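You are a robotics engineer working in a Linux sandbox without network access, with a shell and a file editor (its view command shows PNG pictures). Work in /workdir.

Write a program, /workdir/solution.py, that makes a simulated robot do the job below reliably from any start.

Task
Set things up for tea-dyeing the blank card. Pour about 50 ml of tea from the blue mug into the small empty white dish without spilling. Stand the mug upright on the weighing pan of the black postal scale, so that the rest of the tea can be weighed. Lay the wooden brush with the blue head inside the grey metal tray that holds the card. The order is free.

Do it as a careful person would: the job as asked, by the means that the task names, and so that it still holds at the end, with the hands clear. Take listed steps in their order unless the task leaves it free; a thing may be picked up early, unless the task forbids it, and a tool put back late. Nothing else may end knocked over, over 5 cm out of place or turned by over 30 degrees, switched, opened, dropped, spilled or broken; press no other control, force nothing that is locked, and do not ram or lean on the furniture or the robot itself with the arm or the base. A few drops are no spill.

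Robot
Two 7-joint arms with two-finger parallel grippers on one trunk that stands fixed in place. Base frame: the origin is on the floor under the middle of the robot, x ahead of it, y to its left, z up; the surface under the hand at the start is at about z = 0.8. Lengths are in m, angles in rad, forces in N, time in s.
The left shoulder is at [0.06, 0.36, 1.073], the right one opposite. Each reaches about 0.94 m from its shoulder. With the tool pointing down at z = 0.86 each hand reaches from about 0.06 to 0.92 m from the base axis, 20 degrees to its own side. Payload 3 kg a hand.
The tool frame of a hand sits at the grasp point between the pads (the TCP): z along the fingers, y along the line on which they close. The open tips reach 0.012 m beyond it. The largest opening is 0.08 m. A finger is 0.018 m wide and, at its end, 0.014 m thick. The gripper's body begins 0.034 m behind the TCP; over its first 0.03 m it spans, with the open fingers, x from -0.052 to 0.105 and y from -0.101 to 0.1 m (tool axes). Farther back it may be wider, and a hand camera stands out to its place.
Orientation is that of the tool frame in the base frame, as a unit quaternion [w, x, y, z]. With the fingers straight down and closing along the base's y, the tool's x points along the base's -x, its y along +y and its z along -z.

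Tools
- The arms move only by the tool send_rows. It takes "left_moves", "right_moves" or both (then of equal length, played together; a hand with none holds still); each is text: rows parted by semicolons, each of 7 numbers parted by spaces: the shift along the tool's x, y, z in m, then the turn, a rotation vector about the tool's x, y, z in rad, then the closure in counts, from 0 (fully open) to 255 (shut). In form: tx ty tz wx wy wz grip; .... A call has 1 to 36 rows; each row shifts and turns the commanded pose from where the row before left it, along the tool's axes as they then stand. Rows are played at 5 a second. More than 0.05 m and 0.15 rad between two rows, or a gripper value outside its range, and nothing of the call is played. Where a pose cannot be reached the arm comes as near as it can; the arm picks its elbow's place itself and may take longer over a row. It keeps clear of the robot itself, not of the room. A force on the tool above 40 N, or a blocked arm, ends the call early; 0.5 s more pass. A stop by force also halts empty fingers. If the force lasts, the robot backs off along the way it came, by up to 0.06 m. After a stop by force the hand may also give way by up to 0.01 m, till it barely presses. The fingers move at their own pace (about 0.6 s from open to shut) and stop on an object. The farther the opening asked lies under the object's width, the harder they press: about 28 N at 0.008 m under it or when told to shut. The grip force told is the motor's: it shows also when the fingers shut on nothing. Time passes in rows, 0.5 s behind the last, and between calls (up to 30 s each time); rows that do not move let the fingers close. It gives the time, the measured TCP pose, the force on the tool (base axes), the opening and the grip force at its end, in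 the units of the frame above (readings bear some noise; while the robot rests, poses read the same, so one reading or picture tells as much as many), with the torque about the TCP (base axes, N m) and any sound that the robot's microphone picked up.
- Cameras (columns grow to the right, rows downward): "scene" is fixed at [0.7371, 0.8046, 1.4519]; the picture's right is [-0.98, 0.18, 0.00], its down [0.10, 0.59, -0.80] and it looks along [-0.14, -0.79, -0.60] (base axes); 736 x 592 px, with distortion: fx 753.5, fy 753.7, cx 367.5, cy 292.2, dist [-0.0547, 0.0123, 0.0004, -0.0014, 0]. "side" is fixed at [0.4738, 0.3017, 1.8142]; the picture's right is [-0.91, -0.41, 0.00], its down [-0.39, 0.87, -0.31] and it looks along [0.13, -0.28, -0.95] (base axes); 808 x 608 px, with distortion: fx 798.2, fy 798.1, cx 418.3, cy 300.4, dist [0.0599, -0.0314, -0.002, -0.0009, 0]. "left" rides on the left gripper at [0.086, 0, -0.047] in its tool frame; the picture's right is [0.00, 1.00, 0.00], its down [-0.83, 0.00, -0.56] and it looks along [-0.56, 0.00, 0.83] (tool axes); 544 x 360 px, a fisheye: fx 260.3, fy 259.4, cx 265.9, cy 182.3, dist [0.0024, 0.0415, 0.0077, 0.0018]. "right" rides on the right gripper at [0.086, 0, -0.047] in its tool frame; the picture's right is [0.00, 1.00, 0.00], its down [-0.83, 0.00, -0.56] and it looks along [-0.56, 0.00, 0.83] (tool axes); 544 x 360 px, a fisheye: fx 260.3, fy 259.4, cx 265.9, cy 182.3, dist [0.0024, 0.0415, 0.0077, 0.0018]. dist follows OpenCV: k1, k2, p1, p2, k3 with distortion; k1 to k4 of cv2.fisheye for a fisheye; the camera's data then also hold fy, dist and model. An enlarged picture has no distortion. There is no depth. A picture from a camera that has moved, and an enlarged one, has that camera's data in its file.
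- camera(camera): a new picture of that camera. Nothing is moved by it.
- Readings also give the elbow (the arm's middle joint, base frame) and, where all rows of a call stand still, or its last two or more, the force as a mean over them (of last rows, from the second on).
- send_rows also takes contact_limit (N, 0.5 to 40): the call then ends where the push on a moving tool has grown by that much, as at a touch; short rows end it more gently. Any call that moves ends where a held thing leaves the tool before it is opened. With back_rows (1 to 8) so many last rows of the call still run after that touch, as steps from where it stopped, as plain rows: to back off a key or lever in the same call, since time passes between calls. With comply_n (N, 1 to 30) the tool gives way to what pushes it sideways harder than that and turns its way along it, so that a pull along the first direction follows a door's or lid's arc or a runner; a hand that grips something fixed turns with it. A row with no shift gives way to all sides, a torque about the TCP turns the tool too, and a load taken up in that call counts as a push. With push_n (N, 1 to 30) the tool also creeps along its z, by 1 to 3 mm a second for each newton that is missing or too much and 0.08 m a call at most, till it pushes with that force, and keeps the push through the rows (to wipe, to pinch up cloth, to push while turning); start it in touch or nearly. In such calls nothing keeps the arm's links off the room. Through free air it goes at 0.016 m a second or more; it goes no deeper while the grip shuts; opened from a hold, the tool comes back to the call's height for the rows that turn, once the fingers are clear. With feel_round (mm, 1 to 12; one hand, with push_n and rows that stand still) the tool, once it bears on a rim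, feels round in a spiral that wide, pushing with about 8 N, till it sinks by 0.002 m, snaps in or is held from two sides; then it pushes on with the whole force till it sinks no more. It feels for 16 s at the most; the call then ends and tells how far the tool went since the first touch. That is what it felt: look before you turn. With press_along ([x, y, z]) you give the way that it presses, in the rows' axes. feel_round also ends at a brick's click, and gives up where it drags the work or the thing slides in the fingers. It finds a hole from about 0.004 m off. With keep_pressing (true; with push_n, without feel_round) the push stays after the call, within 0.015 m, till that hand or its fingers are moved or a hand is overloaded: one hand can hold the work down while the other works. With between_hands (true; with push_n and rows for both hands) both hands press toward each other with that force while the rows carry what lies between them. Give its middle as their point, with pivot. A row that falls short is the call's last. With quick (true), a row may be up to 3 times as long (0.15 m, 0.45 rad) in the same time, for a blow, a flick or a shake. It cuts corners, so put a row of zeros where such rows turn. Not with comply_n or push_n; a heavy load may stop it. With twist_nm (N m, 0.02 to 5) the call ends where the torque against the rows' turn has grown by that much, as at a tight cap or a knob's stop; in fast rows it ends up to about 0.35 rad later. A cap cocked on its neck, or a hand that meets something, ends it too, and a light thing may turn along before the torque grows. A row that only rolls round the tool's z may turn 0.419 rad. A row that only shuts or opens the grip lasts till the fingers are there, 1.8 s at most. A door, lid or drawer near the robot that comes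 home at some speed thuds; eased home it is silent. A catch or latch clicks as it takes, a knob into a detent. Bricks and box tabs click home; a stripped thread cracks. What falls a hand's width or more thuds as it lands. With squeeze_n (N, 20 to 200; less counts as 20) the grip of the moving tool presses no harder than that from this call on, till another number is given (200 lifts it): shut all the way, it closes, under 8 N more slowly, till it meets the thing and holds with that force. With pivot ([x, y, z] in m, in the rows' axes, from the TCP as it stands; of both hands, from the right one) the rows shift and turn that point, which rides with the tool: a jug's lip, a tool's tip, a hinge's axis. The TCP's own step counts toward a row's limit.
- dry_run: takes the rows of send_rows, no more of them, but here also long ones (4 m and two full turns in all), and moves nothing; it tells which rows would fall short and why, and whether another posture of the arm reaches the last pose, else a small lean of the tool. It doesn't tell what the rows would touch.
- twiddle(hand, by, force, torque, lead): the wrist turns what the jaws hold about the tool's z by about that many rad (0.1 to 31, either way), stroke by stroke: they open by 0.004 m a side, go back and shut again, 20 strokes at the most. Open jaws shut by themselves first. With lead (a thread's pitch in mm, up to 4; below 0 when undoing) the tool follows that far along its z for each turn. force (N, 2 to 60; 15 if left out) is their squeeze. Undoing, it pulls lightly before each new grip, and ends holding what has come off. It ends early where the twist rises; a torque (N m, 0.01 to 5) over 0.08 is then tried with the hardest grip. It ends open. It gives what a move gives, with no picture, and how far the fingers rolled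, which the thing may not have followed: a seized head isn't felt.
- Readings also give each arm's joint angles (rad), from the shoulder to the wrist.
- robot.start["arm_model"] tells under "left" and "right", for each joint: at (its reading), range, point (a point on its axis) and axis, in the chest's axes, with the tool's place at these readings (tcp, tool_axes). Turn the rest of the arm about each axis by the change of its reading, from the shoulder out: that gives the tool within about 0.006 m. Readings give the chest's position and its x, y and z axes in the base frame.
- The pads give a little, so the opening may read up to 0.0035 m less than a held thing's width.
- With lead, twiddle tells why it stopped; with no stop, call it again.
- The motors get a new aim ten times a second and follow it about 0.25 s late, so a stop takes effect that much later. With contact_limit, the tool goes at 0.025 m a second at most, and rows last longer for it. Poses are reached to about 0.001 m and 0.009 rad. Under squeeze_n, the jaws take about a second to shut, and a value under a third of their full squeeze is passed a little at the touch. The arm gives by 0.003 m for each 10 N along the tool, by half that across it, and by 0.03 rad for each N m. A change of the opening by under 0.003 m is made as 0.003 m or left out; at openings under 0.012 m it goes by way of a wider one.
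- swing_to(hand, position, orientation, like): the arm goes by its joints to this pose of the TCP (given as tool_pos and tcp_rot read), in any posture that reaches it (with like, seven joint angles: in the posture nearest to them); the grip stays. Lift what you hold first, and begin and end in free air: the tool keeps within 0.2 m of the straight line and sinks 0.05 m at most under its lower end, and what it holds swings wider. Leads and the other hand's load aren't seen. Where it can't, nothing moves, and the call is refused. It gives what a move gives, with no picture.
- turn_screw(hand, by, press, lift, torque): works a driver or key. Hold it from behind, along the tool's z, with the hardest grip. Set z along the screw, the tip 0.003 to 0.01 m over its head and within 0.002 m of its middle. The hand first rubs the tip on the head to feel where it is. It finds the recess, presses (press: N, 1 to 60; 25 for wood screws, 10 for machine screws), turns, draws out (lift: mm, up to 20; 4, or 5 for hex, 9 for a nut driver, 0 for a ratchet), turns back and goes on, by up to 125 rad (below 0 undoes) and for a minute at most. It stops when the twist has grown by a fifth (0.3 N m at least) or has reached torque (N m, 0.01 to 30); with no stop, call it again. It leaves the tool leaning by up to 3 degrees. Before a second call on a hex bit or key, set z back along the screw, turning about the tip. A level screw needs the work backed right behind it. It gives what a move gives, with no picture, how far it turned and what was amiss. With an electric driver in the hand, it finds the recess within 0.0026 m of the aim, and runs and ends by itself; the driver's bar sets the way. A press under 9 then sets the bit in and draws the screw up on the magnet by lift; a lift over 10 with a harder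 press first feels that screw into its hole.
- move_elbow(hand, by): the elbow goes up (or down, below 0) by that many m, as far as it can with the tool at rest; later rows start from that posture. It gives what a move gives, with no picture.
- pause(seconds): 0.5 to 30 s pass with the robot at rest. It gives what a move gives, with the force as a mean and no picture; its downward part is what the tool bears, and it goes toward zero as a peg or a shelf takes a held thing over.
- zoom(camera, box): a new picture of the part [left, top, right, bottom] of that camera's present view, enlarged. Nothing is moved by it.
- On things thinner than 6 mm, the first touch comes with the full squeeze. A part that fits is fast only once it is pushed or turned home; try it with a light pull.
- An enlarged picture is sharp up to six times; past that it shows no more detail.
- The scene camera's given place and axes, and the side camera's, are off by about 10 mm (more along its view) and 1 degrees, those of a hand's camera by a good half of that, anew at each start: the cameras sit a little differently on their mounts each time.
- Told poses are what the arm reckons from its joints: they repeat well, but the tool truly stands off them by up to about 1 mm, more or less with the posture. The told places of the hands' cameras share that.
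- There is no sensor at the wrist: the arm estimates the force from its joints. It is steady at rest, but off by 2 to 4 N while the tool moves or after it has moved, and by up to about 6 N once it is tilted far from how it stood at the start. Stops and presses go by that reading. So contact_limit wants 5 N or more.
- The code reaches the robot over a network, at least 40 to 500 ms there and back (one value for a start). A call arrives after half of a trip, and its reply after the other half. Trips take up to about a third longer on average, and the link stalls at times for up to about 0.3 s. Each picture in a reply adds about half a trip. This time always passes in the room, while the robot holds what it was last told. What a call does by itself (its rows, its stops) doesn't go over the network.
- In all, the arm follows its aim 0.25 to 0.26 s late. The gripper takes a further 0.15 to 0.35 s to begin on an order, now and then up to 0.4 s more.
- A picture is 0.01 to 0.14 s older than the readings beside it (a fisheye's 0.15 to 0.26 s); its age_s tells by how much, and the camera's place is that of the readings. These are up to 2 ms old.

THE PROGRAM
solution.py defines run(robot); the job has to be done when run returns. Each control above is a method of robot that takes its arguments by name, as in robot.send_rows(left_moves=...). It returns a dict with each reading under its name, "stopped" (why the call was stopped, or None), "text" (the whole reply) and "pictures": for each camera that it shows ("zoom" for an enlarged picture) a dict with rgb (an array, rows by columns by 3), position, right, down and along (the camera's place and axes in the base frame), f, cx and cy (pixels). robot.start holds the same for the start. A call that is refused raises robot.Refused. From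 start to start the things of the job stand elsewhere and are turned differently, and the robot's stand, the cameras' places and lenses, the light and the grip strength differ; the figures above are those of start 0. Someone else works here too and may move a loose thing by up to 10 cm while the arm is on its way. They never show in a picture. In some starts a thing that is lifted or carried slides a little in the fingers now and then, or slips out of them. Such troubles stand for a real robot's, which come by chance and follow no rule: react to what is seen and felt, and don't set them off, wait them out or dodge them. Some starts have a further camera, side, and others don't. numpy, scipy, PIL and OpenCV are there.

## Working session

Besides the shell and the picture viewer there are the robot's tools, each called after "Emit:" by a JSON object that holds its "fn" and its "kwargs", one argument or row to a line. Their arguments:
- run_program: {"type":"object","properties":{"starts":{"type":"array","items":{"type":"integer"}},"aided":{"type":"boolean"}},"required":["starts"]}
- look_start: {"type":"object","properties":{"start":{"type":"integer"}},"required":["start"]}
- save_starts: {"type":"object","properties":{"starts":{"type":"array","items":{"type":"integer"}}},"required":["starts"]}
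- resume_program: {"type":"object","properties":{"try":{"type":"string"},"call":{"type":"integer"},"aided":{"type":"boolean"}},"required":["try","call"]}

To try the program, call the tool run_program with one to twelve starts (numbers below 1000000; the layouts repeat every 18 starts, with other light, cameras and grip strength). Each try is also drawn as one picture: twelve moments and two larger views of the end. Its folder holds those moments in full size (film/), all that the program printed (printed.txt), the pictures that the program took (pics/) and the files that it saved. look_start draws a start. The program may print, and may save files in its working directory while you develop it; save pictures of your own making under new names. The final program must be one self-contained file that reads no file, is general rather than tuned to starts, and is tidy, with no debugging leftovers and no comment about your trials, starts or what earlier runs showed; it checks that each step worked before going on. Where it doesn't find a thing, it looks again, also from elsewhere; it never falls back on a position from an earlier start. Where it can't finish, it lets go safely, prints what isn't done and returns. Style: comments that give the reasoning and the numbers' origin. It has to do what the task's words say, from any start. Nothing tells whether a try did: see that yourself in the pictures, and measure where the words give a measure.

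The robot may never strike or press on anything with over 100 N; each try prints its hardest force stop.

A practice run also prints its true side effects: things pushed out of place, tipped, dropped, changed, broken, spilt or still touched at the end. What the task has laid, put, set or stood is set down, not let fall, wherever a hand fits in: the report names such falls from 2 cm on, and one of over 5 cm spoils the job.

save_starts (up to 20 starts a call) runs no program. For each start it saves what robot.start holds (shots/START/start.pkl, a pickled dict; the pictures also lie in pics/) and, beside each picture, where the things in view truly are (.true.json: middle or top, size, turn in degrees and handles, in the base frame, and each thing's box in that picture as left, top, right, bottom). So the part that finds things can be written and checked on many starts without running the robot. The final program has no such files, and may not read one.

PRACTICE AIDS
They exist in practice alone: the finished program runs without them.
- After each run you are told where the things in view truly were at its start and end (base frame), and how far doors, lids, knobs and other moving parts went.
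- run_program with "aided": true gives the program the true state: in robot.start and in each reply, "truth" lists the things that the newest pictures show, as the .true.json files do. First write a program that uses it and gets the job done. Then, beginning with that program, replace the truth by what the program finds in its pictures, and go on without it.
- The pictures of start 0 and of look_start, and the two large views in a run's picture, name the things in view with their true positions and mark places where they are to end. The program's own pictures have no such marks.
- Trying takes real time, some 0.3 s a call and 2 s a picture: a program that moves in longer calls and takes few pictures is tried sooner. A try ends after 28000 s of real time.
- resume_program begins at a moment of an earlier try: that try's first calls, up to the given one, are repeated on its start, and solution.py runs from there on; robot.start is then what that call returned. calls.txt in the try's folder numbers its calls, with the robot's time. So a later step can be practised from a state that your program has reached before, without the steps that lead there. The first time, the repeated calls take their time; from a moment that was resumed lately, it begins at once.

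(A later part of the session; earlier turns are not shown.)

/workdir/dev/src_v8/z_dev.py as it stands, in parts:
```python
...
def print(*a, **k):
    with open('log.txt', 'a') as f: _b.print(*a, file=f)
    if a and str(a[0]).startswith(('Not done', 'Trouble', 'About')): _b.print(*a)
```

Emit:
{"fn": "run_program", "kwargs": {
  "starts": [9009,9010,9011,9012,9013,9014,9015,9016,9017]
}}

```text
start 9009: the program ran to its end; ended at 161 s after 106 calls; force stops 0; side effects: none; picture: runs/051_start9009/film.png
truly, at the start (base frame, m): mug middle [0.799, 0.152, 0.847], turned 73.0 degrees; dye dish middle [0.58, 0.144, 0.815], turned -90.0 degrees; postal scale pan top [0.628, 0.284, 0.818], turned -90.0 degrees; paste brush middle [0.769, -0.072, 0.806], turned 78.0 degrees; dyeing tray top [0.621, -0.175, 0.802], turned 88.0 degrees; postal scale tare button middle [0.524, 0.229, 0.819], slid to -0.0 (shut 0.0, open 0.002); postal scale middle [0.61, 0.284, 0.809], turned -90.0 degrees; wax pellet middle [0.629, 0.401, 0.805], turned -39.0 degrees; spray bottle trigger middle [0.83, -0.255, 0.98], turned to -0.0 degrees (shut 0.0, open 20.0); wax pellet middle [0.651, 0.404, 0.805], turned 29.0 degrees; wax pellet middle [0.631, 0.423, 0.805], turned -56.0 degrees; wax pellet middle [0.669, 0.406, 0.805], turned 97.0 degrees; wax pellet middle [0.649, 0.424, 0.805], turned 12.0 degrees; bee seal die middle [0.55, 0.51, 0.844], turned -90.0 degrees; wax pellet middle [0.633, 0.442, 0.805], turned -73.0 degrees; wax pellet tray middle [0.65, 0.43, 0.806], turned -90.0 degrees
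truly, at the end (base frame, m): mug middle [0.612, 0.293, 0.865], turned 145.0 degrees; dye dish middle [0.58, 0.144, 0.815], turned -90.0 degrees; postal scale pan top [0.628, 0.284, 0.818], turned -90.0 degrees; paste brush middle [0.617, -0.176, 0.808], turned -117.0 degrees; dyeing tray top [0.621, -0.175, 0.802], turned 88.0 degrees; bee seal die middle [0.55, 0.51, 0.844], turned -90.0 degrees; sponge middle [0.59, -0.35, 0.816]; postal scale tare button middle [0.524, 0.229, 0.819], slid to -0.0 (shut 0.0, open 0.002); stone tile middle [0.56, 0.62, 0.804], turned -90.0 degrees; wax pellet tray middle [0.65, 0.43, 0.806], turned -90.0 degrees; blank dyeing card middle [0.621, -0.175, 0.802], turned 91.0 degrees; dyeing tray middle [0.621, -0.175, 0.807], turned 88.0 degrees; postal scale middle [0.61, 0.284, 0.809], turned -90.0 degrees; wax warmer switch middle [0.689, 0.56, 0.822], turned to 8.0 degrees (shut 8.0, open -8.0)
truly, parts that move: postal scale tare button slides from 0 (shut) to 2 (open) mm: -0 at the start, -0 to -0 on the way, -0 at the end; spray bottle trigger turns from 0 (shut) to 20 (open) degrees: -0 at the start, -0 to -0 on the way, -0 at the end; right supply cupboard door turns from 0 (shut) to 108 (open) degrees: 0 at the start, 0 to 0 on the way, 0 at the end; left supply cupboard door turns from 0 (shut) to 108 (open) degrees: 0 at the start, 0 to 0 on the way, 0 at the end; wax warmer switch turns from 8 (shut) to -8 (open) degrees: 8 at the start, 8 to 8 on the way, 8 at the end

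start 9010: the program ran to its end; ended at 166 s after 103 calls; force stops 0; side effects: none; picture: runs/051_start9010/film.png
truly, at the start (base frame, m): mug middle [0.707, 0.193, 0.847], turned 79.0 degrees; dye dish middle [0.48, 0.121, 0.815], turned -90.0 degrees; postal scale pan top [0.528, 0.261, 0.818], turned -90.0 degrees; paste brush middle [0.715, -0.083, 0.806], turned 108.0 degrees; dyeing tray top [0.529, -0.166, 0.802], turned -94.0 degrees; spray bottle trigger middle [0.73, -0.278, 0.98], turned to -0.0 degrees (shut 0.0, open 20.0); postal scale middle [0.51, 0.261, 0.809], turned -90.0 degrees; wax pellet middle [0.529, 0.401, 0.805], turned -39.0 degrees; wax pellet middle [0.551, 0.404, 0.805], turned 29.0 degrees; wax pellet middle [0.569, 0.406, 0.805], turned 97.0 degrees; wax pellet middle [0.531, 0.423, 0.805], turned -56.0 degrees; wax pellet middle [0.549, 0.424, 0.805], turned 12.0 degrees; wax pellet middle [0.571, 0.422, 0.805], turned 80.0 degrees; wax pellet tray middle [0.55, 0.43, 0.806], turned -90.0 degrees; wax pellet middle [0.547, 0.439, 0.805], turned -5.0 degrees; wax pellet middle [0.533, 0.442, 0.805], turned -73.0 degrees
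truly, at the end (base frame, m): mug middle [0.51, 0.271, 0.865], turned 147.0 degrees; dye dish middle [0.48, 0.121, 0.815], turned -90.0 degrees; postal scale pan top [0.528, 0.261, 0.818], turned -90.0 degrees; paste brush middle [0.525, -0.167, 0.808], turned -119.0 degrees; dyeing tray top [0.529, -0.166, 0.802], turned -94.0 degrees; bee seal die middle [0.45, 0.51, 0.844], turned -90.0 degrees; sponge middle [0.49, -0.35, 0.816]; wax pellet middle [0.533, 0.442, 0.805], turned -73.0 degrees; wax pellet middle [0.531, 0.423, 0.805], turned -56.0 degrees; wax pellet middle [0.534, 0.457, 0.805], turned -90.0 degrees; wax pellet middle [0.529, 0.401, 0.805], turned -39.0 degrees; wax pellet middle [0.547, 0.454, 0.805], turned -22.0 degrees; wax pellet middle [0.547, 0.439, 0.805], turned -5.0 degrees; wax pellet middle [0.549, 0.424, 0.805], turned 12.0 degrees; wax pellet tray middle [0.55, 0.43, 0.806], turned -90.0 degrees; wax pellet middle [0.551, 0.404, 0.805], turned 29.0 degrees
truly, parts that move: spray bottle trigger turns from 0 (shut) to 20 (open) degrees: -0 at the start, -0 to -0 on the way, -0 at the end; postal scale tare button slides from 0 (shut) to 2 (open) mm: -0 at the start, -0 to -0 on the way, -0 at the end; right supply cupboard door turns from 0 (shut) to 108 (open) degrees: 0 at the start, 0 to 0 on the way, 0 at the end

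start 9011: the program ran to its end; ended at 205 s after 108 calls; force stops 0; side effects: none; picture: runs/051_start9011/film.png
truly, at the start (base frame, m): mug middle [0.805, 0.082, 0.847], turned 136.0 degrees; dye dish middle [0.58, 0.046, 0.815], turned -90.0 degrees; postal scale pan top [0.628, 0.186, 0.818], turned -90.0 degrees; paste brush middle [0.865, -0.154, 0.806], turned 117.0 degrees; dyeing tray top [0.646, -0.133, 0.802], turned -167.0 degrees; sponge middle [0.59, -0.35, 0.816]; spray bottle trigger middle [0.83, -0.353, 0.98], turned to -0.0 degrees (shut 0.0, open 20.0); postal scale middle [0.61, 0.186, 0.809], turned -90.0 degrees; postal scale tare button middle [0.524, 0.131, 0.819], slid to -0.0 (shut 0.0, open 0.002); dyeing tray middle [0.646, -0.133, 0.807], turned -167.0 degrees; blank dyeing card middle [0.646, -0.133, 0.802], turned -164.0 degrees; spray bottle middle [0.83, -0.384, 0.912], turned -90.0 degrees; wax pellet middle [0.629, 0.401, 0.805], turned -39.0 degrees; wax pellet middle [0.651, 0.404, 0.805], turned 29.0 degrees; paste tin middle [0.84, 0.266, 0.811], turned -90.0 degrees; wax pellet middle [0.669, 0.406, 0.805], turned 97.0 degrees
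truly, at the end (base frame, m): mug middle [0.611, 0.197, 0.865], turned 142.0 degrees; dye dish middle [0.58, 0.046, 0.815], turned -90.0 degrees; postal scale pan top [0.628, 0.186, 0.818], turned -90.0 degrees; paste brush middle [0.631, -0.131, 0.808], turned 168.0 degrees; dyeing tray top [0.646, -0.133, 0.802], turned -168.0 degrees; bee seal die middle [0.55, 0.51, 0.844], turned -90.0 degrees; sponge middle [0.59, -0.35, 0.816]; stone tile middle [0.56, 0.62, 0.804], turned -90.0 degrees; wax pellet middle [0.631, 0.423, 0.805], turned -56.0 degrees; wax pellet middle [0.633, 0.442, 0.805], turned -73.0 degrees; wax pellet middle [0.634, 0.457, 0.805], turned -90.0 degrees; wax pellet middle [0.629, 0.401, 0.805], turned -39.0 degrees; wax pellet middle [0.647, 0.454, 0.805], turned -22.0 degrees; wax pellet middle [0.647, 0.439, 0.805], turned -5.0 degrees; wax pellet middle [0.649, 0.424, 0.805], turned 12.0 degrees; wax pellet tray middle [0.65, 0.43, 0.806], turned -90.0 degrees
truly, parts that move: spray bottle trigger turns from 0 (shut) to 20 (open) degrees: -0 at the start, -0 to -0 on the way, -0 at the end; postal scale tare button slides from 0 (shut) to 2 (open) mm: -0 at the start, -0 to -0 on the way, -0 at the end; right supply cupboard door turns from 0 (shut) to 108 (open) degrees: 0 at the start, 0 to 0 on the way, 0 at the end

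start 9012: the program ran to its end; ended at 198 s after 106 calls; force stops 0; side effects: none; picture: runs/051_start9012/film.png
truly, at the start (base frame, m): mug middle [0.725, 0.124, 0.847], turned -92.0 degrees; dye dish middle [0.53, 0.116, 0.815], turned -90.0 degrees; postal scale pan top [0.578, 0.256, 0.818], turned -90.0 degrees; paste brush middle [0.746, -0.088, 0.806], turned -94.0 degrees; dyeing tray top [0.566, -0.136, 0.802], turned 72.0 degrees; spray bottle trigger middle [0.78, -0.284, 0.98], turned to -0.0 degrees (shut 0.0, open 20.0); postal scale tare button middle [0.474, 0.201, 0.819], slid to -0.0 (shut 0.0, open 0.002); postal scale middle [0.56, 0.256, 0.809], turned -90.0 degrees; spray bottle middle [0.78, -0.315, 0.912], turned -90.0 degrees; dyeing tray middle [0.566, -0.136, 0.807], turned 72.0 degrees; blank dyeing card middle [0.566, -0.136, 0.802], turned 75.0 degrees; sponge middle [0.54, -0.35, 0.816]; wax pellet middle [0.579, 0.401, 0.805], turned -39.0 degrees; wax pellet middle [0.601, 0.404, 0.805], turned 29.0 degrees; wax pellet middle [0.581, 0.423, 0.805], turned -56.0 degrees; wax pellet middle [0.619, 0.406, 0.805], turned 97.0 degrees
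truly, at the end (base frame, m): mug middle [0.563, 0.249, 0.865], turned -155.0 degrees; dye dish middle [0.53, 0.116, 0.815], turned -90.0 degrees; postal scale pan top [0.578, 0.256, 0.818], turned -90.0 degrees; paste brush middle [0.571, -0.133, 0.808], turned 47.0 degrees; dyeing tray top [0.566, -0.136, 0.802], turned 72.0 degrees; bee seal die middle [0.5, 0.51, 0.844], turned -90.0 degrees; sponge middle [0.54, -0.35, 0.816]; stone tile middle [0.51, 0.62, 0.804], turned -90.0 degrees; wax pellet tray middle [0.6, 0.43, 0.806], turned -90.0 degrees; postal scale tare button middle [0.474, 0.201, 0.819], slid to -0.0 (shut 0.0, open 0.002); dyeing tray middle [0.566, -0.136, 0.807], turned 72.0 degrees; blank dyeing card middle [0.566, -0.136, 0.802], turned 75.0 degrees; postal scale middle [0.56, 0.256, 0.809], turned -90.0 degrees; wax warmer switch middle [0.639, 0.56, 0.822], turned to 8.0 degrees (shut 8.0, open -8.0); spray bottle trigger middle [0.78, -0.284, 0.98], turned to -0.0 degrees (shut 0.0, open 20.0); melting spoon middle [0.7, 0.618, 0.852], turned -90.0 degrees
truly, parts that move: spray bottle trigger turns from 0 (shut) to 20 (open) degrees: -0 at the start, -0 to -0 on the way, -0 at the end; postal scale tare button slides from 0 (shut) to 2 (open) mm: -0 at the start, -0 to -0 on the way, -0 at the end; right supply cupboard door turns from 0 (shut) to 108 (open) degrees: 0 at the start, 0 to 0 on the way, 0 at the end; wax warmer switch turns from 8 (shut) to -8 (open) degrees: 8 at the start, 8 to 8 on the way, 8 at the end

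start 9013: the program ran to its end; ended at 160 s after 96 calls; force stops 0; side effects: none; picture: runs/051_start9013/film.png
truly, at the start (base frame, m): mug middle [0.788, 0.239, 0.847], turned 73.0 degrees; dye dish middle [0.53, 0.197, 0.815], turned -90.0 degrees; postal scale pan top [0.578, 0.337, 0.818], turned -90.0 degrees; paste brush middle [0.649, -0.293, 0.806], turned -97.0 degrees; dyeing tray top [0.56, 0.017, 0.802], turned -90.0 degrees; spray bottle trigger middle [0.78, -0.202, 0.98], turned to -0.0 degrees (shut 0.0, open 20.0); postal scale tare button middle [0.474, 0.282, 0.819], slid to -0.0 (shut 0.0, open 0.002); postal scale middle [0.56, 0.337, 0.809], turned -90.0 degrees; spray bottle middle [0.78, -0.233, 0.912], turned -90.0 degrees; dyeing tray middle [0.56, 0.017, 0.807], turned -90.0 degrees; blank dyeing card middle [0.56, 0.017, 0.802], turned -87.0 degrees; wax pellet middle [0.579, 0.451, 0.805], turned -39.0 degrees; wax pellet middle [0.601, 0.454, 0.805], turned 29.0 degrees; sponge middle [0.54, -0.3, 0.816]; wax pellet middle [0.619, 0.456, 0.805], turned 97.0 degrees; wax pellet middle [0.582, 0.473, 0.805], turned -56.0 degrees
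truly, at the end (base frame, m): mug middle [0.563, 0.345, 0.865], turned 147.0 degrees; dye dish middle [0.53, 0.197, 0.815], turned -90.0 degrees; postal scale pan top [0.578, 0.337, 0.818], turned -90.0 degrees; paste brush middle [0.56, 0.015, 0.808], turned -115.0 degrees; dyeing tray top [0.56, 0.017, 0.802], turned -90.0 degrees; bee seal die middle [0.5, 0.56, 0.844], turned -90.0 degrees; sponge middle [0.54, -0.3, 0.816]; postal scale tare button middle [0.474, 0.282, 0.819], slid to -0.0 (shut 0.0, open 0.002); wax pellet middle [0.579, 0.451, 0.805], turned -39.0 degrees; wax pellet middle [0.582, 0.473, 0.805], turned -56.0 degrees; postal scale middle [0.56, 0.337, 0.809], turned -90.0 degrees; wax pellet middle [0.583, 0.492, 0.805], turned -73.0 degrees; wax pellet middle [0.584, 0.507, 0.805], turned -90.0 degrees; wax pellet middle [0.599, 0.474, 0.805], turned 12.0 degrees; wax pellet middle [0.597, 0.489, 0.805], turned -5.0 degrees; wax pellet middle [0.601, 0.454, 0.805], turned 29.0 degrees
truly, parts that move: spray bottle trigger turns from 0 (shut) to 20 (open) degrees: -0 at the start, -0 to -0 on the way, -0 at the end; postal scale tare button slides from 0 (shut) to 2 (open) mm: -0 at the start, -0 to -0 on the way, -0 at the end; right supply cupboard door turns from 0 (shut) to 108 (open) degrees: 0 at the start, 0 to 0 on the way, 0 at the end

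start 9014: the program ran to its end; ended at 232 s after 143 calls; force stops 0; side effects: none; picture: runs/051_start9014/film.png
truly, at the start (base frame, m): mug middle [0.803, 0.103, 0.847], turned 110.0 degrees; dye dish middle [0.53, 0.031, 0.815], turned -90.0 degrees; postal scale pan top [0.578, 0.171, 0.818], turned -90.0 degrees; paste brush middle [0.745, -0.084, 0.806], turned 111.0 degrees; dyeing tray top [0.56, -0.149, 0.802], turned -90.0 degrees; postal scale middle [0.56, 0.171, 0.809], turned -90.0 degrees; postal scale tare button middle [0.474, 0.116, 0.819], slid to -0.0 (shut 0.0, open 0.002); wax pellet middle [0.579, 0.401, 0.805], turned -39.0 degrees; wax pellet middle [0.601, 0.404, 0.805], turned 29.0 degrees; wax pellet middle [0.619, 0.406, 0.805], turned 97.0 degrees; wax pellet middle [0.581, 0.423, 0.805], turned -56.0 degrees; wax pellet middle [0.599, 0.424, 0.805], turned 12.0 degrees; wax pellet middle [0.621, 0.422, 0.805], turned 80.0 degrees; wax pellet tray middle [0.6, 0.43, 0.806], turned -90.0 degrees; paste tin middle [0.79, 0.251, 0.811], turned -90.0 degrees; wax pellet middle [0.597, 0.439, 0.805], turned -5.0 degrees
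truly, at the end (base frame, m): mug middle [0.565, 0.184, 0.865], turned 133.0 degrees; dye dish middle [0.53, 0.031, 0.815], turned -90.0 degrees; postal scale pan top [0.578, 0.171, 0.818], turned -90.0 degrees; paste brush middle [0.556, -0.156, 0.808], turned -115.0 degrees; dyeing tray top [0.56, -0.149, 0.802], turned -90.0 degrees; bee seal die middle [0.5, 0.51, 0.844], turned -90.0 degrees; sponge middle [0.54, -0.35, 0.816]; stone tile middle [0.51, 0.62, 0.804], turned -90.0 degrees; wax pellet tray middle [0.6, 0.43, 0.806], turned -90.0 degrees; dyeing tray middle [0.56, -0.149, 0.807], turned -90.0 degrees; blank dyeing card middle [0.56, -0.149, 0.802], turned -87.0 degrees; wax warmer switch middle [0.639, 0.56, 0.822], turned to 8.0 degrees (shut 8.0, open -8.0); spray bottle trigger middle [0.78, -0.368, 0.98], turned to -0.0 degrees (shut 0.0, open 20.0); melting spoon middle [0.7, 0.618, 0.852], turned -90.0 degrees
truly, parts that move: postal scale tare button slides from 0 (shut) to 2 (open) mm: -0 at the start, -0 to -0 on the way, -0 at the end; spray bottle trigger turns from 0 (shut) to 20 (open) degrees: -0 at the start, -0 to -0 on the way, -0 at the end; right supply cupboard door turns from 0 (shut) to 108 (open) degrees: 0 at the start, 0 to 0 on the way, 0 at the end; wax warmer switch turns from 8 (shut) to -8 (open) degrees: 8 at the start, 8 to 8 on the way, 8 at the end

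start 9015: the program ran to its end; ended at 172 s after 97 calls; force stops 0; side effects: none; picture: runs/051_start9015/film.png
truly, at the start (base frame, m): mug middle [0.763, 0.085, 0.847], turned 168.0 degrees; dye dish middle [0.526, 0.08, 0.815], turned -90.0 degrees; postal scale pan top [0.574, 0.22, 0.818], turned -90.0 degrees; paste brush middle [0.706, -0.119, 0.806], turned 58.0 degrees; dyeing tray top [0.502, -0.14, 0.802], turned -101.0 degrees; postal scale tare button middle [0.47, 0.165, 0.819], slid to -0.0 (shut 0.0, open 0.002); postal scale middle [0.556, 0.22, 0.809], turned -90.0 degrees; spray bottle trigger middle [0.776, -0.319, 0.98], turned to -0.0 degrees (shut 0.0, open 20.0); dyeing tray middle [0.502, -0.14, 0.807], turned -101.0 degrees; blank dyeing card middle [0.502, -0.14, 0.802], turned -98.0 degrees; sponge middle [0.49, -0.35, 0.816]; wax pellet middle [0.551, 0.404, 0.805], turned 29.0 degrees; wax pellet middle [0.569, 0.406, 0.805], turned 97.0 degrees; wax pellet middle [0.531, 0.423, 0.805], turned -56.0 degrees; wax pellet middle [0.549, 0.424, 0.805], turned 12.0 degrees; spray bottle middle [0.776, -0.35, 0.912], turned -90.0 degrees
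truly, at the end (base frame, m): mug middle [0.558, 0.221, 0.865], turned 165.0 degrees; dye dish middle [0.526, 0.08, 0.815], turned -90.0 degrees; postal scale pan top [0.574, 0.22, 0.818], turned -90.0 degrees; paste brush middle [0.502, -0.139, 0.808], turned 53.0 degrees; dyeing tray top [0.502, -0.14, 0.802], turned -101.0 degrees; bee seal die middle [0.45, 0.51, 0.844], turned -90.0 degrees; sponge middle [0.49, -0.35, 0.816]; wax pellet middle [0.533, 0.442, 0.805], turned -73.0 degrees; wax pellet middle [0.531, 0.423, 0.805], turned -56.0 degrees; wax pellet middle [0.534, 0.457, 0.805], turned -90.0 degrees; wax pellet middle [0.529, 0.401, 0.805], turned -39.0 degrees; wax pellet middle [0.547, 0.454, 0.805], turned -22.0 degrees; wax pellet middle [0.547, 0.439, 0.805], turned -5.0 degrees; wax pellet middle [0.549, 0.424, 0.805], turned 12.0 degrees; wax pellet tray middle [0.55, 0.43, 0.806], turned -90.0 degrees; stone tile middle [0.46, 0.62, 0.804], turned -90.0 degrees
truly, parts that move: postal scale tare button slides from 0 (shut) to 2 (open) mm: -0 at the start, -0 to -0 on the way, -0 at the end; spray bottle trigger turns from 0 (shut) to 20 (open) degrees: -0 at the start, -0 to -0 on the way, -0 at the end; right supply cupboard door turns from 0 (shut) to 108 (open) degrees: 0 at the start, 0 to 0 on the way, 0 at the end

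start 9016: the program ran to its end; ended at 180 s after 97 calls; force stops 0; side effects: none; picture: runs/051_start9016/film.png
truly, at the start (base frame, m): mug middle [0.86, 0.109, 0.847], turned -168.0 degrees; dye dish middle [0.58, 0.124, 0.815], turned -90.0 degrees; postal scale pan top [0.628, 0.264, 0.818], turned -90.0 degrees; paste brush middle [0.815, -0.101, 0.806], turned -143.0 degrees; dyeing tray top [0.61, -0.056, 0.802], turned -90.0 degrees; postal scale tare button middle [0.524, 0.209, 0.819], slid to -0.0 (shut 0.0, open 0.002); postal scale middle [0.61, 0.264, 0.809], turned -90.0 degrees; spray bottle trigger middle [0.83, -0.276, 0.98], turned to -0.0 degrees (shut 0.0, open 20.0); bee seal die middle [0.55, 0.51, 0.844], turned -90.0 degrees; wax pellet middle [0.629, 0.401, 0.805], turned -39.0 degrees; wax pellet middle [0.631, 0.423, 0.805], turned -56.0 degrees; wax pellet middle [0.651, 0.404, 0.805], turned 29.0 degrees; dyeing tray middle [0.61, -0.056, 0.807], turned -90.0 degrees; blank dyeing card middle [0.61, -0.056, 0.802], turned -87.0 degrees; sponge middle [0.59, -0.35, 0.816]; wax pellet middle [0.649, 0.424, 0.805], turned 12.0 degrees
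truly, at the end (base frame, m): mug middle [0.609, 0.257, 0.865], turned -167.0 degrees; dye dish middle [0.58, 0.124, 0.815], turned -90.0 degrees; postal scale pan top [0.628, 0.264, 0.818], turned -90.0 degrees; paste brush middle [0.606, -0.055, 0.808], turned 116.0 degrees; dyeing tray top [0.61, -0.056, 0.802], turned -90.0 degrees; bee seal die middle [0.55, 0.51, 0.844], turned -90.0 degrees; sponge middle [0.59, -0.35, 0.816]; stone tile middle [0.56, 0.62, 0.804], turned -90.0 degrees; wax pellet middle [0.631, 0.423, 0.805], turned -56.0 degrees; wax pellet middle [0.633, 0.442, 0.805], turned -73.0 degrees; wax pellet middle [0.629, 0.401, 0.805], turned -39.0 degrees; wax pellet middle [0.634, 0.457, 0.805], turned -90.0 degrees; postal scale tare button middle [0.524, 0.209, 0.819], slid to -0.0 (shut 0.0, open 0.002); wax pellet middle [0.647, 0.454, 0.805], turned -22.0 degrees; wax pellet middle [0.647, 0.439, 0.805], turned -5.0 degrees; wax pellet middle [0.649, 0.424, 0.805], turned 12.0 degrees
truly, parts that move: postal scale tare button slides from 0 (shut) to 2 (open) mm: -0 at the start, -0 to -0 on the way, -0 at the end; spray bottle trigger turns from 0 (shut) to 20 (open) degrees: -0 at the start, -0 to -0 on the way, -0 at the end; right supply cupboard door turns from 0 (shut) to 108 (open) degrees: 0 at the start, 0 to 0 on the way, 0 at the end

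start 9017: the program ran to its end; ended at 158 s after 98 calls; force stops 0; side effects: none; picture: runs/051_start9017/film.png
truly, at the start (base frame, m): mug middle [0.805, -0.059, 0.847], turned 88.0 degrees; dye dish middle [0.53, 0.03, 0.815], turned -90.0 degrees; postal scale pan top [0.578, 0.17, 0.818], turned -90.0 degrees; paste brush middle [0.767, -0.207, 0.806], turned -27.0 degrees; dyeing tray top [0.56, -0.15, 0.802], turned -90.0 degrees; sponge middle [0.54, -0.35, 0.816]; dyeing tray middle [0.56, -0.15, 0.807], turned -90.0 degrees; blank dyeing card middle [0.56, -0.15, 0.802], turned -87.0 degrees; spray bottle trigger middle [0.78, -0.37, 0.98], turned to -0.0 degrees (shut 0.0, open 20.0); postal scale middle [0.56, 0.17, 0.809], turned -90.0 degrees; postal scale tare button middle [0.474, 0.115, 0.819], slid to -0.0 (shut 0.0, open 0.002); spray bottle middle [0.78, -0.401, 0.912], turned -90.0 degrees; wax pellet middle [0.601, 0.404, 0.805], turned 29.0 degrees; wax pellet middle [0.619, 0.406, 0.805], turned 97.0 degrees; wax pellet middle [0.581, 0.423, 0.805], turned -56.0 degrees; wax pellet middle [0.599, 0.424, 0.805], turned 12.0 degrees
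truly, at the end (base frame, m): mug middle [0.576, 0.188, 0.865], turned 88.0 degrees; dye dish middle [0.53, 0.03, 0.815], turned -90.0 degrees; postal scale pan top [0.578, 0.17, 0.818], turned -90.0 degrees; paste brush middle [0.557, -0.147, 0.808], turned 63.0 degrees; dyeing tray top [0.56, -0.15, 0.802], turned -90.0 degrees; bee seal die middle [0.5, 0.51, 0.844], turned -90.0 degrees; sponge middle [0.54, -0.35, 0.816]; stone tile middle [0.51, 0.62, 0.804], turned -90.0 degrees; wax pellet tray middle [0.6, 0.43, 0.806], turned -90.0 degrees; dyeing tray middle [0.56, -0.15, 0.807], turned -90.0 degrees; blank dyeing card middle [0.56, -0.15, 0.802], turned -87.0 degrees; wax warmer switch middle [0.639, 0.56, 0.822], turned to 8.0 degrees (shut 8.0, open -8.0); spray bottle trigger middle [0.78, -0.37, 0.98], turned to -0.0 degrees (shut 0.0, open 20.0); melting spoon middle [0.7, 0.618, 0.852], turned -90.0 degrees
truly, parts that move: spray bottle trigger turns from 0 (shut) to 20 (open) degrees: -0 at the start, -0 to -0 on the way, -0 at the end; postal scale tare button slides from 0 (shut) to 2 (open) mm: -0 at the start, -0 to -0 on the way, -0 at the end; wax warmer switch turns from 8 (shut) to -8 (open) degrees: 8 at the start, 8 to 8 on the way, 8 at the end; right supply cupboard door turns from 0 (shut) to 108 (open) degrees: 0 at the start, 0 to 0 on the way, 0 at the end; left supply cupboard door turns from 0 (shut) to 108 (open) degrees: 0 at the start, 0 to 0 on the way, 0 at the end
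```

```bash
cd /workdir/dev; python3 sm.py 51; python3 disp.py 051; cat sm.py | head -40; cat disp.py; cat src/z_dev.py | tail -40
```

```text
9009 d.68/1.0 S d.74/1.0 d.77/1.0 am v180.1/0.0 Pl z-15 ... d.45/0.23 d.82/0.55 POUR .. t0.75 x am v131.2/49.0 as ab w24:1.0 b18:1.0 x Gr(0.8)163 ........... t0.69 x at laid0.0206 S-d
9010 d.61/1.0 S d.75/1.0 d.56/0.37 am v181.0/0.0 Pl z-14 ... d.48/0.1 POUR .. t0.81 x am v135.8/45.3 as ab w24:1.0 b24:1.0 x Gr(0.76)227 ......... t0.8 x at laid0.0203 S-d
9011 d.72/1.0 S d.77/1.0 d.73/0.89 am v181.0/0.0 Pl z-15 .. d.44/0.17 d.83/1.0 POUR .. t0.85 x am v135.8/45.3 as ab SLIDE ab DETOUR MISSED w24:0.96 b24:1.0 x Gl(3.55)35 ..... t0.77 x at laid0.0119 S-d
9012 d.65/1.0 S d.53/1.0 d.55/0.42 am v181.0/0.0 Pl z-16 ... d.79/0.66 POUR .. t0.87 x am v133.0/48.0 as ab w24:1.0 b24:0.95 x Gr(0.64)163 ......... t0.78 x at laid0.0095 S-d
9013 d.83/1.0 S d.84/1.0 d.53/0.57 am v181.0/0.0 Pl z-15 ... d.41/0.15 d.65/1.0 POUR . z-14 . t0.79 x am v133.0/48.0 as ab w24:1.0 b24:1.0 x Gr(1.12)231 ...... t0.79 x at laid0.0143 S-d
9014 d.7/1.0 S d.33/0.34 d.78/1.0 am v180.1/0.0 d.0/0.0 Pl z-18 . z-16 .. z-14 d.43/0.17 d.86/0.42 POUR .. t0.85 x am v132.1/48.0 as ab w24:1.0 b11:1.0 x Gr(0.69)159 x . at laid-0.1509 ab w24:1.0 b11:1.0 x Gr(0.66)159 x . at laid-0.1356 ab w24:1.0 b11:1.0 x Gr(0.66)162 ........ t0.77 x at laid0.0137 S-d
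9015 d.7/1.0 S d.63/1.0 d.81/1.0 am v180.1/0.0 Pl z-18 . z-14 .. d.39/0.21 d.69/1.0 POUR .. t0.72 x am v131.2/49.0 as ab w24:1.0 b24:0.97 x Gr(0.61)161 .... t0.74 x at laid0.0157 S-d
9016 d.67/1.0 S d.72/1.0 d.84/0.89 am v182.9/0.0 Pl z-14 ... d.77/0.65 POUR .. t0.89 x am v138.5/44.3 as ab w24:1.0 b23:1.0 x Gr(0.71)194 ....... t0.85 x at laid0.02 S-d
9017 d.67/1.0 S d.72/1.0 d.78/1.0 am v177.3/0.0 Pr z-16 ... d.71/0.74 POUR . t0.81 x am v125.6/51.7 as ab w24:1.0 b24:1.0 x Gr(0.61)165 ....... t0.78 x at laid0.0105 S-d
import sys,glob,re
for d in sorted(glob.glob('/workdir/runs/%03d_*'%int(sys.argv[1])),key=lambda d:int(d.split('start')[-1])):
    L=open(d+'/log.txt').read().splitlines(); o=[]; last=None
    for l in L:
        w=l.split()
        if not w: continue
        if w[0]=='wall': o.append('S'+''.join('-'+n[0] for n in ('scale','tray','dish','mug','brush') if n+' None' in l))
        elif w[0]=='dish': o.append('d%s/%s'%(w[-3][1:],w[-1]))
        elif w[0]=='pinched': o.append('P'+arm); last=None
        elif w[0]=='pinch': arm=w[1][0]
        elif w[0]=='grasp': g='G%s(%s)'%(w[1][0],w[2])
        elif w[0]=='shut': o.append(g+w[1][3:])
        elif w[0]=='held':
            z=float(re.findall(r'\[([^\]]*)\]',l)[0].split()[2])
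            if last is None or abs(z-last)>1.5: o.append('z%.0f'%z)
            last=z
        elif w[0]=='pour': o.append('POUR')
        elif w[0]=='volume': o.append('v%s/%s'%(w[1],w[3]))
        elif w[0]=='there': o.append('t'+re.findall(r'\] ([-\d.]+)',l)[0])
        elif w[0]=='again': o.append('a'+w[1][0]+('!' if 'None' in l else ''))
        elif w[0]=='shows': o.append(w[1][0]+w[2]+':'+w[3])
        elif w[0]=='laid': o.append('laid'+w[-1])
        elif w[0] in('missed','detour','dry','Not','About','slide','Trouble:'): o.append(w[0].upper())
        elif w[0]=='stopped': o.append('x')
        elif w[0]=='leg': o.append('.')
    print(d.split('start')[-1],' '.join(o).replace('. .','..').replace('. .','..'))
import sys,glob,cv2,numpy as np,re
ims=[]
for d in sorted(glob.glob('/workdir/runs/%03d_*'%int(sys.argv[1])),key=lambda d:int(d.split('start')[-1])):
    for f in sorted(glob.glob(d+'/**/display*.png',recursive=True)):
        im=cv2.imread(f); cv2.putText(im,d.split('/')[-1].replace('_start',' s'),(2,105),0,0.5,(0,0,255),1,cv2.LINE_AA); ims.append(im)
while len(ims)%6 and len(ims)>6: ims.append(ims[0]*0)
cv2.imwrite('/workdir/dev/m.png',np.vstack([np.hstack(ims[i:i+6]) for i in range(0,len(ims),6)]))
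DEVOPT = {}
TRUTH = {}
def report(room, seen):
    def f(t): return None if t is None else '(%.3f %.3f %.0f)' % (*t.place[:2], np.degrees(t.yaw))
    print('wall %.3f' % room.wall, *[n + ' ' + str(f(seen.get(n))) for n in ('scale', 'tray', 'dish', 'mug', 'brush')], [k + f(b) for k, l in room.bystanders.items() for b in l[:1]])
def dev_display(job):
    if not DEVOPT.get('display'): return
    arm, room = job.arm, job.room
    d = room.scale.place + SCALE_DISPLAY * heading(room.scale.yaw)
    view = room.look_at(arm, (d + room.dish.place) / 2 + [0.05, 0, 0], 0.25)
    ims = []
    for c, hx, hy, r in ((d, 0.018, 0.04, 0.05), (room.dish.place - 0.025 * UP, 0.11, 0.11, 0.15)):
        z = arm.zoom(view, c, r)
        P = c + np.stack(np.meshgrid(np.linspace(hx, -hx, int(200 * hx / hy)), np.linspace(hy, -hy, 200), [0.0], indexing='ij'), -1)[:, :, 0]
        im = sample(z.rgb, z.pixels(P))
        ims.append(np.clip(im / np.percentile(im, 90) * 220, 0, 255).astype(np.uint8))
    for az, col in zip(DEVOPT.get('marks', ()), ((255, 0, 0), (0, 160, 0))):
        u = -heading(az)[1::-1]
        cv2.line(ims[1], tuple((100 - 92 * u).astype(int).tolist()), tuple((100 - 100 * u).astype(int).tolist()), col, 2)
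    job.shown = getattr(job, 'shown', 0) + 1
    cv2.imwrite('display%d.png' % job.shown, np.vstack(ims)[..., ::-1])
import pickle as _pk
_count = [0]
def _record(f):
    def g(view, *args, **kw):
        if DEVOPT.get('record'):
            _count[0] += 1
            v = {k: x for k, x in view.__dict__.items() if k not in ('rgb', 'balanced', 'colours')}
            a = [('Thing', dict(x.__dict__)) if isinstance(x, Thing) else x for x in args]
            _pk.dump((v, a), open('rec%02d_%s.pkl' % (_count[0], f.__name__), 'wb'))
        return f(view, *args, **kw)
    return g
fit_mug, fit_rim, confirm_dish, tea_depth, still_there, shows_brush, held_brush = map(_record, (fit_mug, fit_rim, confirm_dish, tea_depth, still_there, shows_brush, held_brush))
import builtins as _b
def print(*a, **k):
    with open('log.txt', 'a') as f: _b.print(*a, file=f)
    if a and str(a[0]).startswith(('Not done', 'Trouble', 'About')): _b.print(*a)
```

View /workdir/dev/m.png

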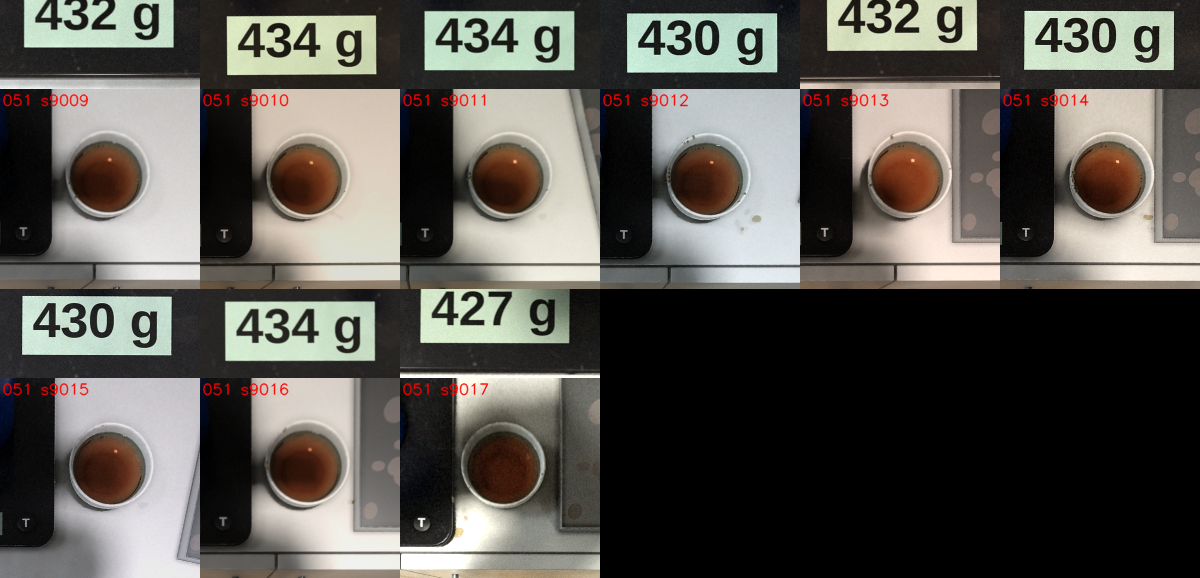

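```bash
cd /workdir; sed -n '/again brush/,$p' runs/051_start9011/log.txt | cut -c1-260; echo; sed -n '/again brush/,$p' runs/051_start9014/log.txt | cut -c1-200 | head -40
```

```text
again brush (array([ 0.8653, -0.1569,  0.808 ]), 117, 1.86)
slide right 0.4 0.0035 [-0.046  0.039  0.   ] [ 0.859 -0.135  0.822] yaw 0 pitch 0.25
again brush (array([ 0.8607, -0.0955,  0.808 ]), 115, 1.86)
grasp left 3.55 [ 0.825 -0.019  0.815] yaw -65 pitch 0.4 0.062 along 0.085
detour [-0.011  0.008  0.008  0.008]
missed left 133.8 [ 0.815 -0.019  0.905] [-0.0003 -0.0027  0.0014  0.0029 -0.0046  0.0094] t: 133.8
left_tool_pos: [0.8167, -0.0166, 0.9062]
left_tcp_rot: [0.166, 0.522, 0.83, -0.105]
left_wrist_force: [0.6, -1.2, -1.7]
left_moment: [0.03, 0.23, 0.01]
left_grip_width: 0.0626
left_grip_force
shows wood 24 0.96
shows blue 24 1.0
stopped left 141.1 stopped in row 9 (left hand): the force on the tool changed by as much as was asked; the commanded pose now lies on the row's line, as far along as th [ 0.8251 -0.0181  0.8144] [1.9, 0.2, 0.7]
touch [0.0005 0.0003 0.0005] 0.006 [1.8, -0.5, -0.2]
shut 0.035
  lies [-12.    0.5   0. ] 0.5 0.08
leg 149.6 0.058 [ 0.765 -0.032  0.851] 0.035
  hangs 149.6 [0. 0. 0.] [0. 0.] 0.09 0 0.035
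leg 152.6 0.058 [ 0.707 -0.051  0.851] 0.035
  hangs 152.6 [0. 0. 0.] [0. 0.] 0.12 0 0.035
leg 155.6 0.058 [ 0.652 -0.07   0.852] 0.035
  hangs 155.6 [2. 0. 0.] [0. 0.] 0.1 0 0.035
leg 158.5 0.058 [ 0.599 -0.091  0.85 ] 0.035
  hangs 158.5 [-2.  0.  0.] [0. 0.] 0.11 0 0.035
leg 161.5 0.058 [ 0.549 -0.113  0.852] 0.035
  hangs 161.5 [0. 0. 0.] [0. 0.] 0.11 0 0.035
there [-0.012 -0.002  0.   ] 0.77 [-0.012 -0.002  0.   ] 0.77
stopped left 168.5 stopped in row 24 (left hand): the force on the tool changed by as much as was asked; the commanded pose now lies on the row's line, as far along as t [ 0.5484 -0.1135  0.818 ] [0.4, -0.5, -0.4]
lay [ 0.5484 -0.1135  0.818 ] 0.035 [0.4, -0.5, -0.4]
elbow left 176.9 -0.574 -0.22 [0.2041, 0.175, 1.3001] None
again tray (array([ 0.644, -0.134,  0.814]), 13, 0.89)
space [ 0.6363 -0.1326  0.8081] 168 ends [0. 0.]
laid [ 0.6363 -0.1326  0.8081] 168 0.0119
wall 0.928 scale (0.608 0.186 0) tray (0.644 -0.132 13) dish None mug (0.622 0.185 140) brush (0.637 -0.132 168) ['purple(0.826 -0.382 0)', 'green(0.588 -0.347 0)', 'red(0.704 0.577 0)', 'tin(0.838 0.266 0)']
elbows 0.436 0.3829

again brush (array([ 0.7464, -0.0864,  0.808 ]), 111, 1.87)
grasp right 0.69 [ 0.752 -0.1    0.812] yaw -69 pitch 0.0 0.042 along -0.015
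shows wood 24 1.0
shows blue 11 1.0
stopped right 106.5 stopped in row 9 (right hand): the force on the tool changed by as much as was asked; the commanded pose now lies on the row's line, as far along as t [ 0.7522 -0.1005  0.8126] [-0
touch [0.0005 0.0002 0.0011] 0.006 [-0.4, 0.2, 0.7]
shut 0.0159
  lies [ 2.  -0.5  0. ] 0.5 0.18
stopped right 112.8 stopped in row 6 (right hand): the held thing left the tool; the commanded pose is now the measured one [ 0.7348 -0.1054  0.8441] [0.2, 0.8, -0.8]
leg 112.8 0.056 [ 0.735 -0.105  0.844] 0.0
lay [ 0.7348 -0.1054  0.8441] 0.0 [0.2, 0.8, -0.8]
again tray (array([ 0.556, -0.15 ,  0.814]), -90, 0.86)
laid [ 0.7324 -0.0936  0.808 ] 123 -0.1509
again brush (array([ 0.7318, -0.0902,  0.808 ]), 123, 1.87)
grasp right 0.66 [ 0.74  -0.103  0.812] yaw -57 pitch 0.0 0.042 along -0.015
shows wood 24 1.0
shows blue 11 1.0
stopped right 138.2 stopped in row 9 (right hand): the force on the tool changed by as much as was asked; the commanded pose now lies on the row's line, as far along as t [ 0.7402 -0.1024  0.8125] [-1
touch [0.0001 0.0003 0.001 ] 0.006 [-0.8, 1.6, -1.5]
shut 0.0159
  lies [ 2.  -0.5  0. ] 0.0 0.18
stopped right 144.5 stopped in row 5 (right hand): the held thing left the tool; the commanded pose is now the measured one [ 0.6955 -0.1178  0.8484] [-0.5, 1.6, 0.0]
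leg 144.5 0.047 [ 0.696 -0.118  0.848] 0.0
lay [ 0.6955 -0.1178  0.8484] 0.0 [-0.5, 1.6, 0.0]
again tray (array([ 0.556, -0.156,  0.814]), -90, 0.85)
laid [ 0.7163 -0.0973  0.808 ] 124 -0.1356
again brush (array([ 0.7155, -0.0935,  0.808 ]), 124, 1.85)
grasp right 0.66 [ 0.724 -0.106  0.812] yaw -56 pitch 0.0 0.042 along -0.015
shows wood 24 1.0
shows blue 11 1.0
stopped right 170.3 stopped in row 9 (right hand): the force on the tool changed by as much as was asked; the commanded pose now lies on the row's line, as far along as t [ 0.7239 -0.1054  0.8124] [-0
touch [-0.0004 -0.0001  0.001 ] 0.006 [-0.4, 1.1, 0.2]
shut 0.0162
  lies [ 2.  -0.5  0. ] 0.5 0.18
leg 177.6 0.057 [ 0.707 -0.111  0.848] 0.0162
  hangs 177.6 [0. 0. 0.] [0. 0.] 0.18 0 0.0162
leg 180.1 0.057 [ 0.69  -0.115  0.849] 0.0162
  hangs 180.1 [ 0.  0. -1.] [-1. -1.] 0.18 -3 0.0162
leg 182.5 0.057 [ 0.672 -0.12   0.849] 0.0162
  hangs 182.5 [-2.  0. -1.] [ 0. -1.] 0.15 -1 0.0162
```

View /workdir/runs/051_start9011/film.png

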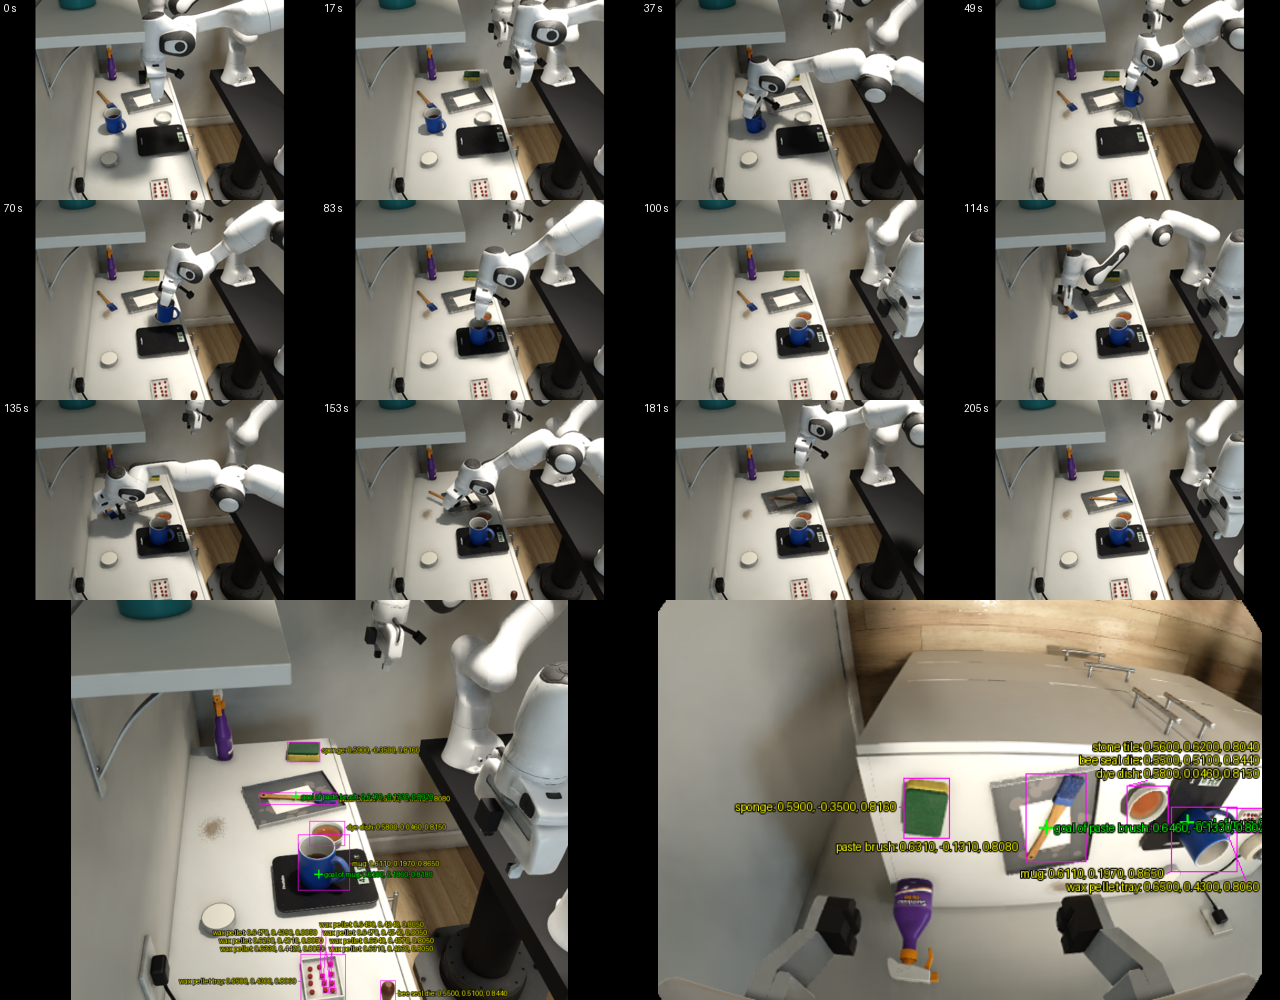

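```bash
cd /workdir/runs/051_start9011; ls film; python3 - <<'E'
import cv2,glob,numpy as np
fs=sorted(glob.glob('film/*'))
ims=[]
for f in fs:
    im=cv2.imread(f)
    print(f,im.shape)
    if im.shape[0]>=500:
        c=cv2.resize(im[250:420,130:330],None,fx=1.6,fy=1.6,interpolation=cv2.INTER_CUBIC)
        cv2.putText(c,f[5:],(2,14),0,0.5,(0,0,255),1); ims.append(c)
ims=ims[:12]
cv2.imwrite('/workdir/dev/m.png',np.vstack([np.hstack(ims[i:i+4]) for i in range(0,12,4)]))
E
```

```text
00_0s.png
01_17s.png
02_37s.png
03_49s.png
04_70s.png
05_83s.png
06_100s.png
07_114s.png
08_135s.png
09_153s.png
10_181s.png
11_205s.png
film/00_0s.png (400, 640, 3)
film/01_17s.png (400, 640, 3)
film/02_37s.png (400, 640, 3)
film/03_49s.png (400, 640, 3)
film/04_70s.png (400, 640, 3)
film/05_83s.png (400, 640, 3)
film/06_100s.png (400, 640, 3)
film/07_114s.png (400, 640, 3)
film/08_135s.png (400, 640, 3)
film/09_153s.png (400, 640, 3)
film/10_181s.png (400, 640, 3)
film/11_205s.png (400, 640, 3)Traceback (most recent call last):
  File "<stdin>", line 11, in <module>
    return _nx.concatenate(arrs, 1, dtype=dtype, casting=casting)
           ~~~~~~~~~~~~~~~^^^^^^^^^^^^^^^^^^^^^^^^^^^^^^^^^^^^^^^
ValueError: need at least one array to concatenate
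```

View /workdir/dev/m.png

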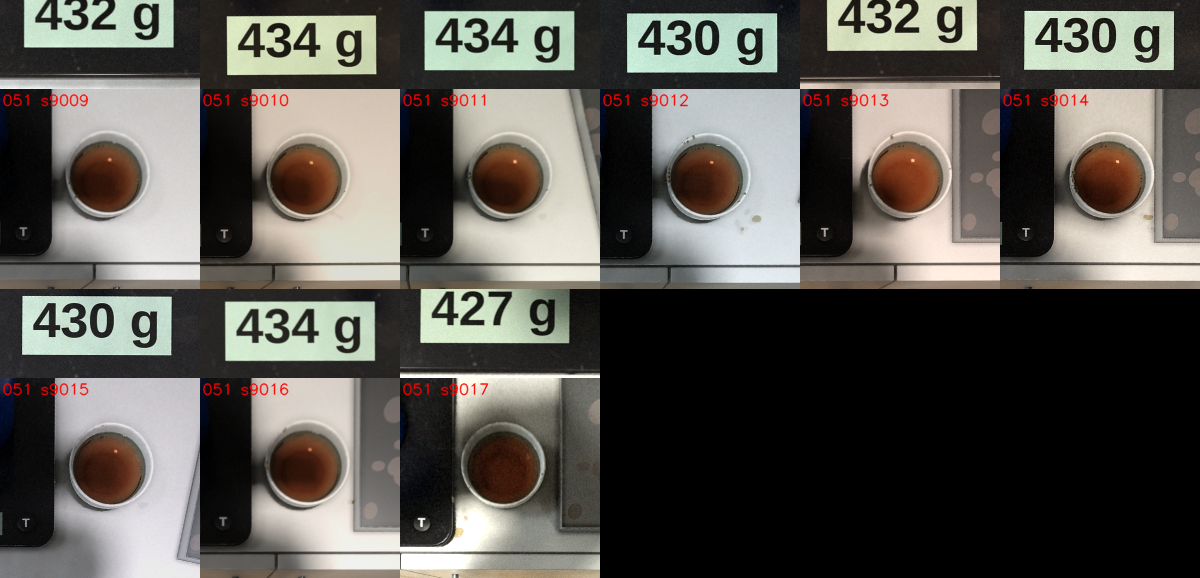

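```bash
cd /workdir/runs/051_start9011; python3 - <<'E'
import cv2,glob,numpy as np
ims=[]
for f in sorted(glob.glob('film/*')):
    im=cv2.imread(f)
    c=cv2.resize(im[160:290,170:330],None,fx=2,fy=2,interpolation=cv2.INTER_CUBIC)
    cv2.putText(c,f[5:],(2,14),0,0.5,(0,0,255),1); ims.append(c)
cv2.imwrite('/workdir/dev/m.png',np.vstack([np.hstack(ims[i:i+4]) for i in range(0,12,4)]))
E
ls pics | tr '\n' ' '
```

```text
000_left.json 000_left.png 000_right.json 000_right.png 000_scene.json 000_scene.png 000_side.json 000_side.png 003_left.json 003_left.png 005_right.json 005_right.png 006_zoom.json 006_zoom.png 008_zoom.json 008_zoom.png 009_zoom.json 009_zoom.png 015_left.json 015_left.png 017_zoom.json 017_zoom.png 020_left.json 020_left.png 023_left.json 023_left.png 026_left.json 026_left.png 030_left.json 030_left.png 033_left.json 033_left.png 034_zoom.json 034_zoom.png 035_zoom.json 035_zoom.png 038_left.json 038_left.png 042_left.json 042_left.png 046_left.json 046_left.png 048_left.json 048_left.png 057_left.json 057_left.png 058_zoom.json 058_zoom.png 062_left.json 062_left.png 065_left.json 065_left.png 066_zoom.json 066_zoom.png 068_zoom.json 068_zoom.png 073_right.json 073_right.png 085_right.json 085_right.png 093_left.json 093_left.png 099_left.json 099_left.png 103_left.json 103_left.png 106_left.json 106_left.png 108_left.json 108_left.png 110_left.json 110_left.png 113_left.json 113_left.png 123_left.json 123_left.png 127_left.json 127_left.png 130_left.json 130_left.png 131_right.json 131_right.png 
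```

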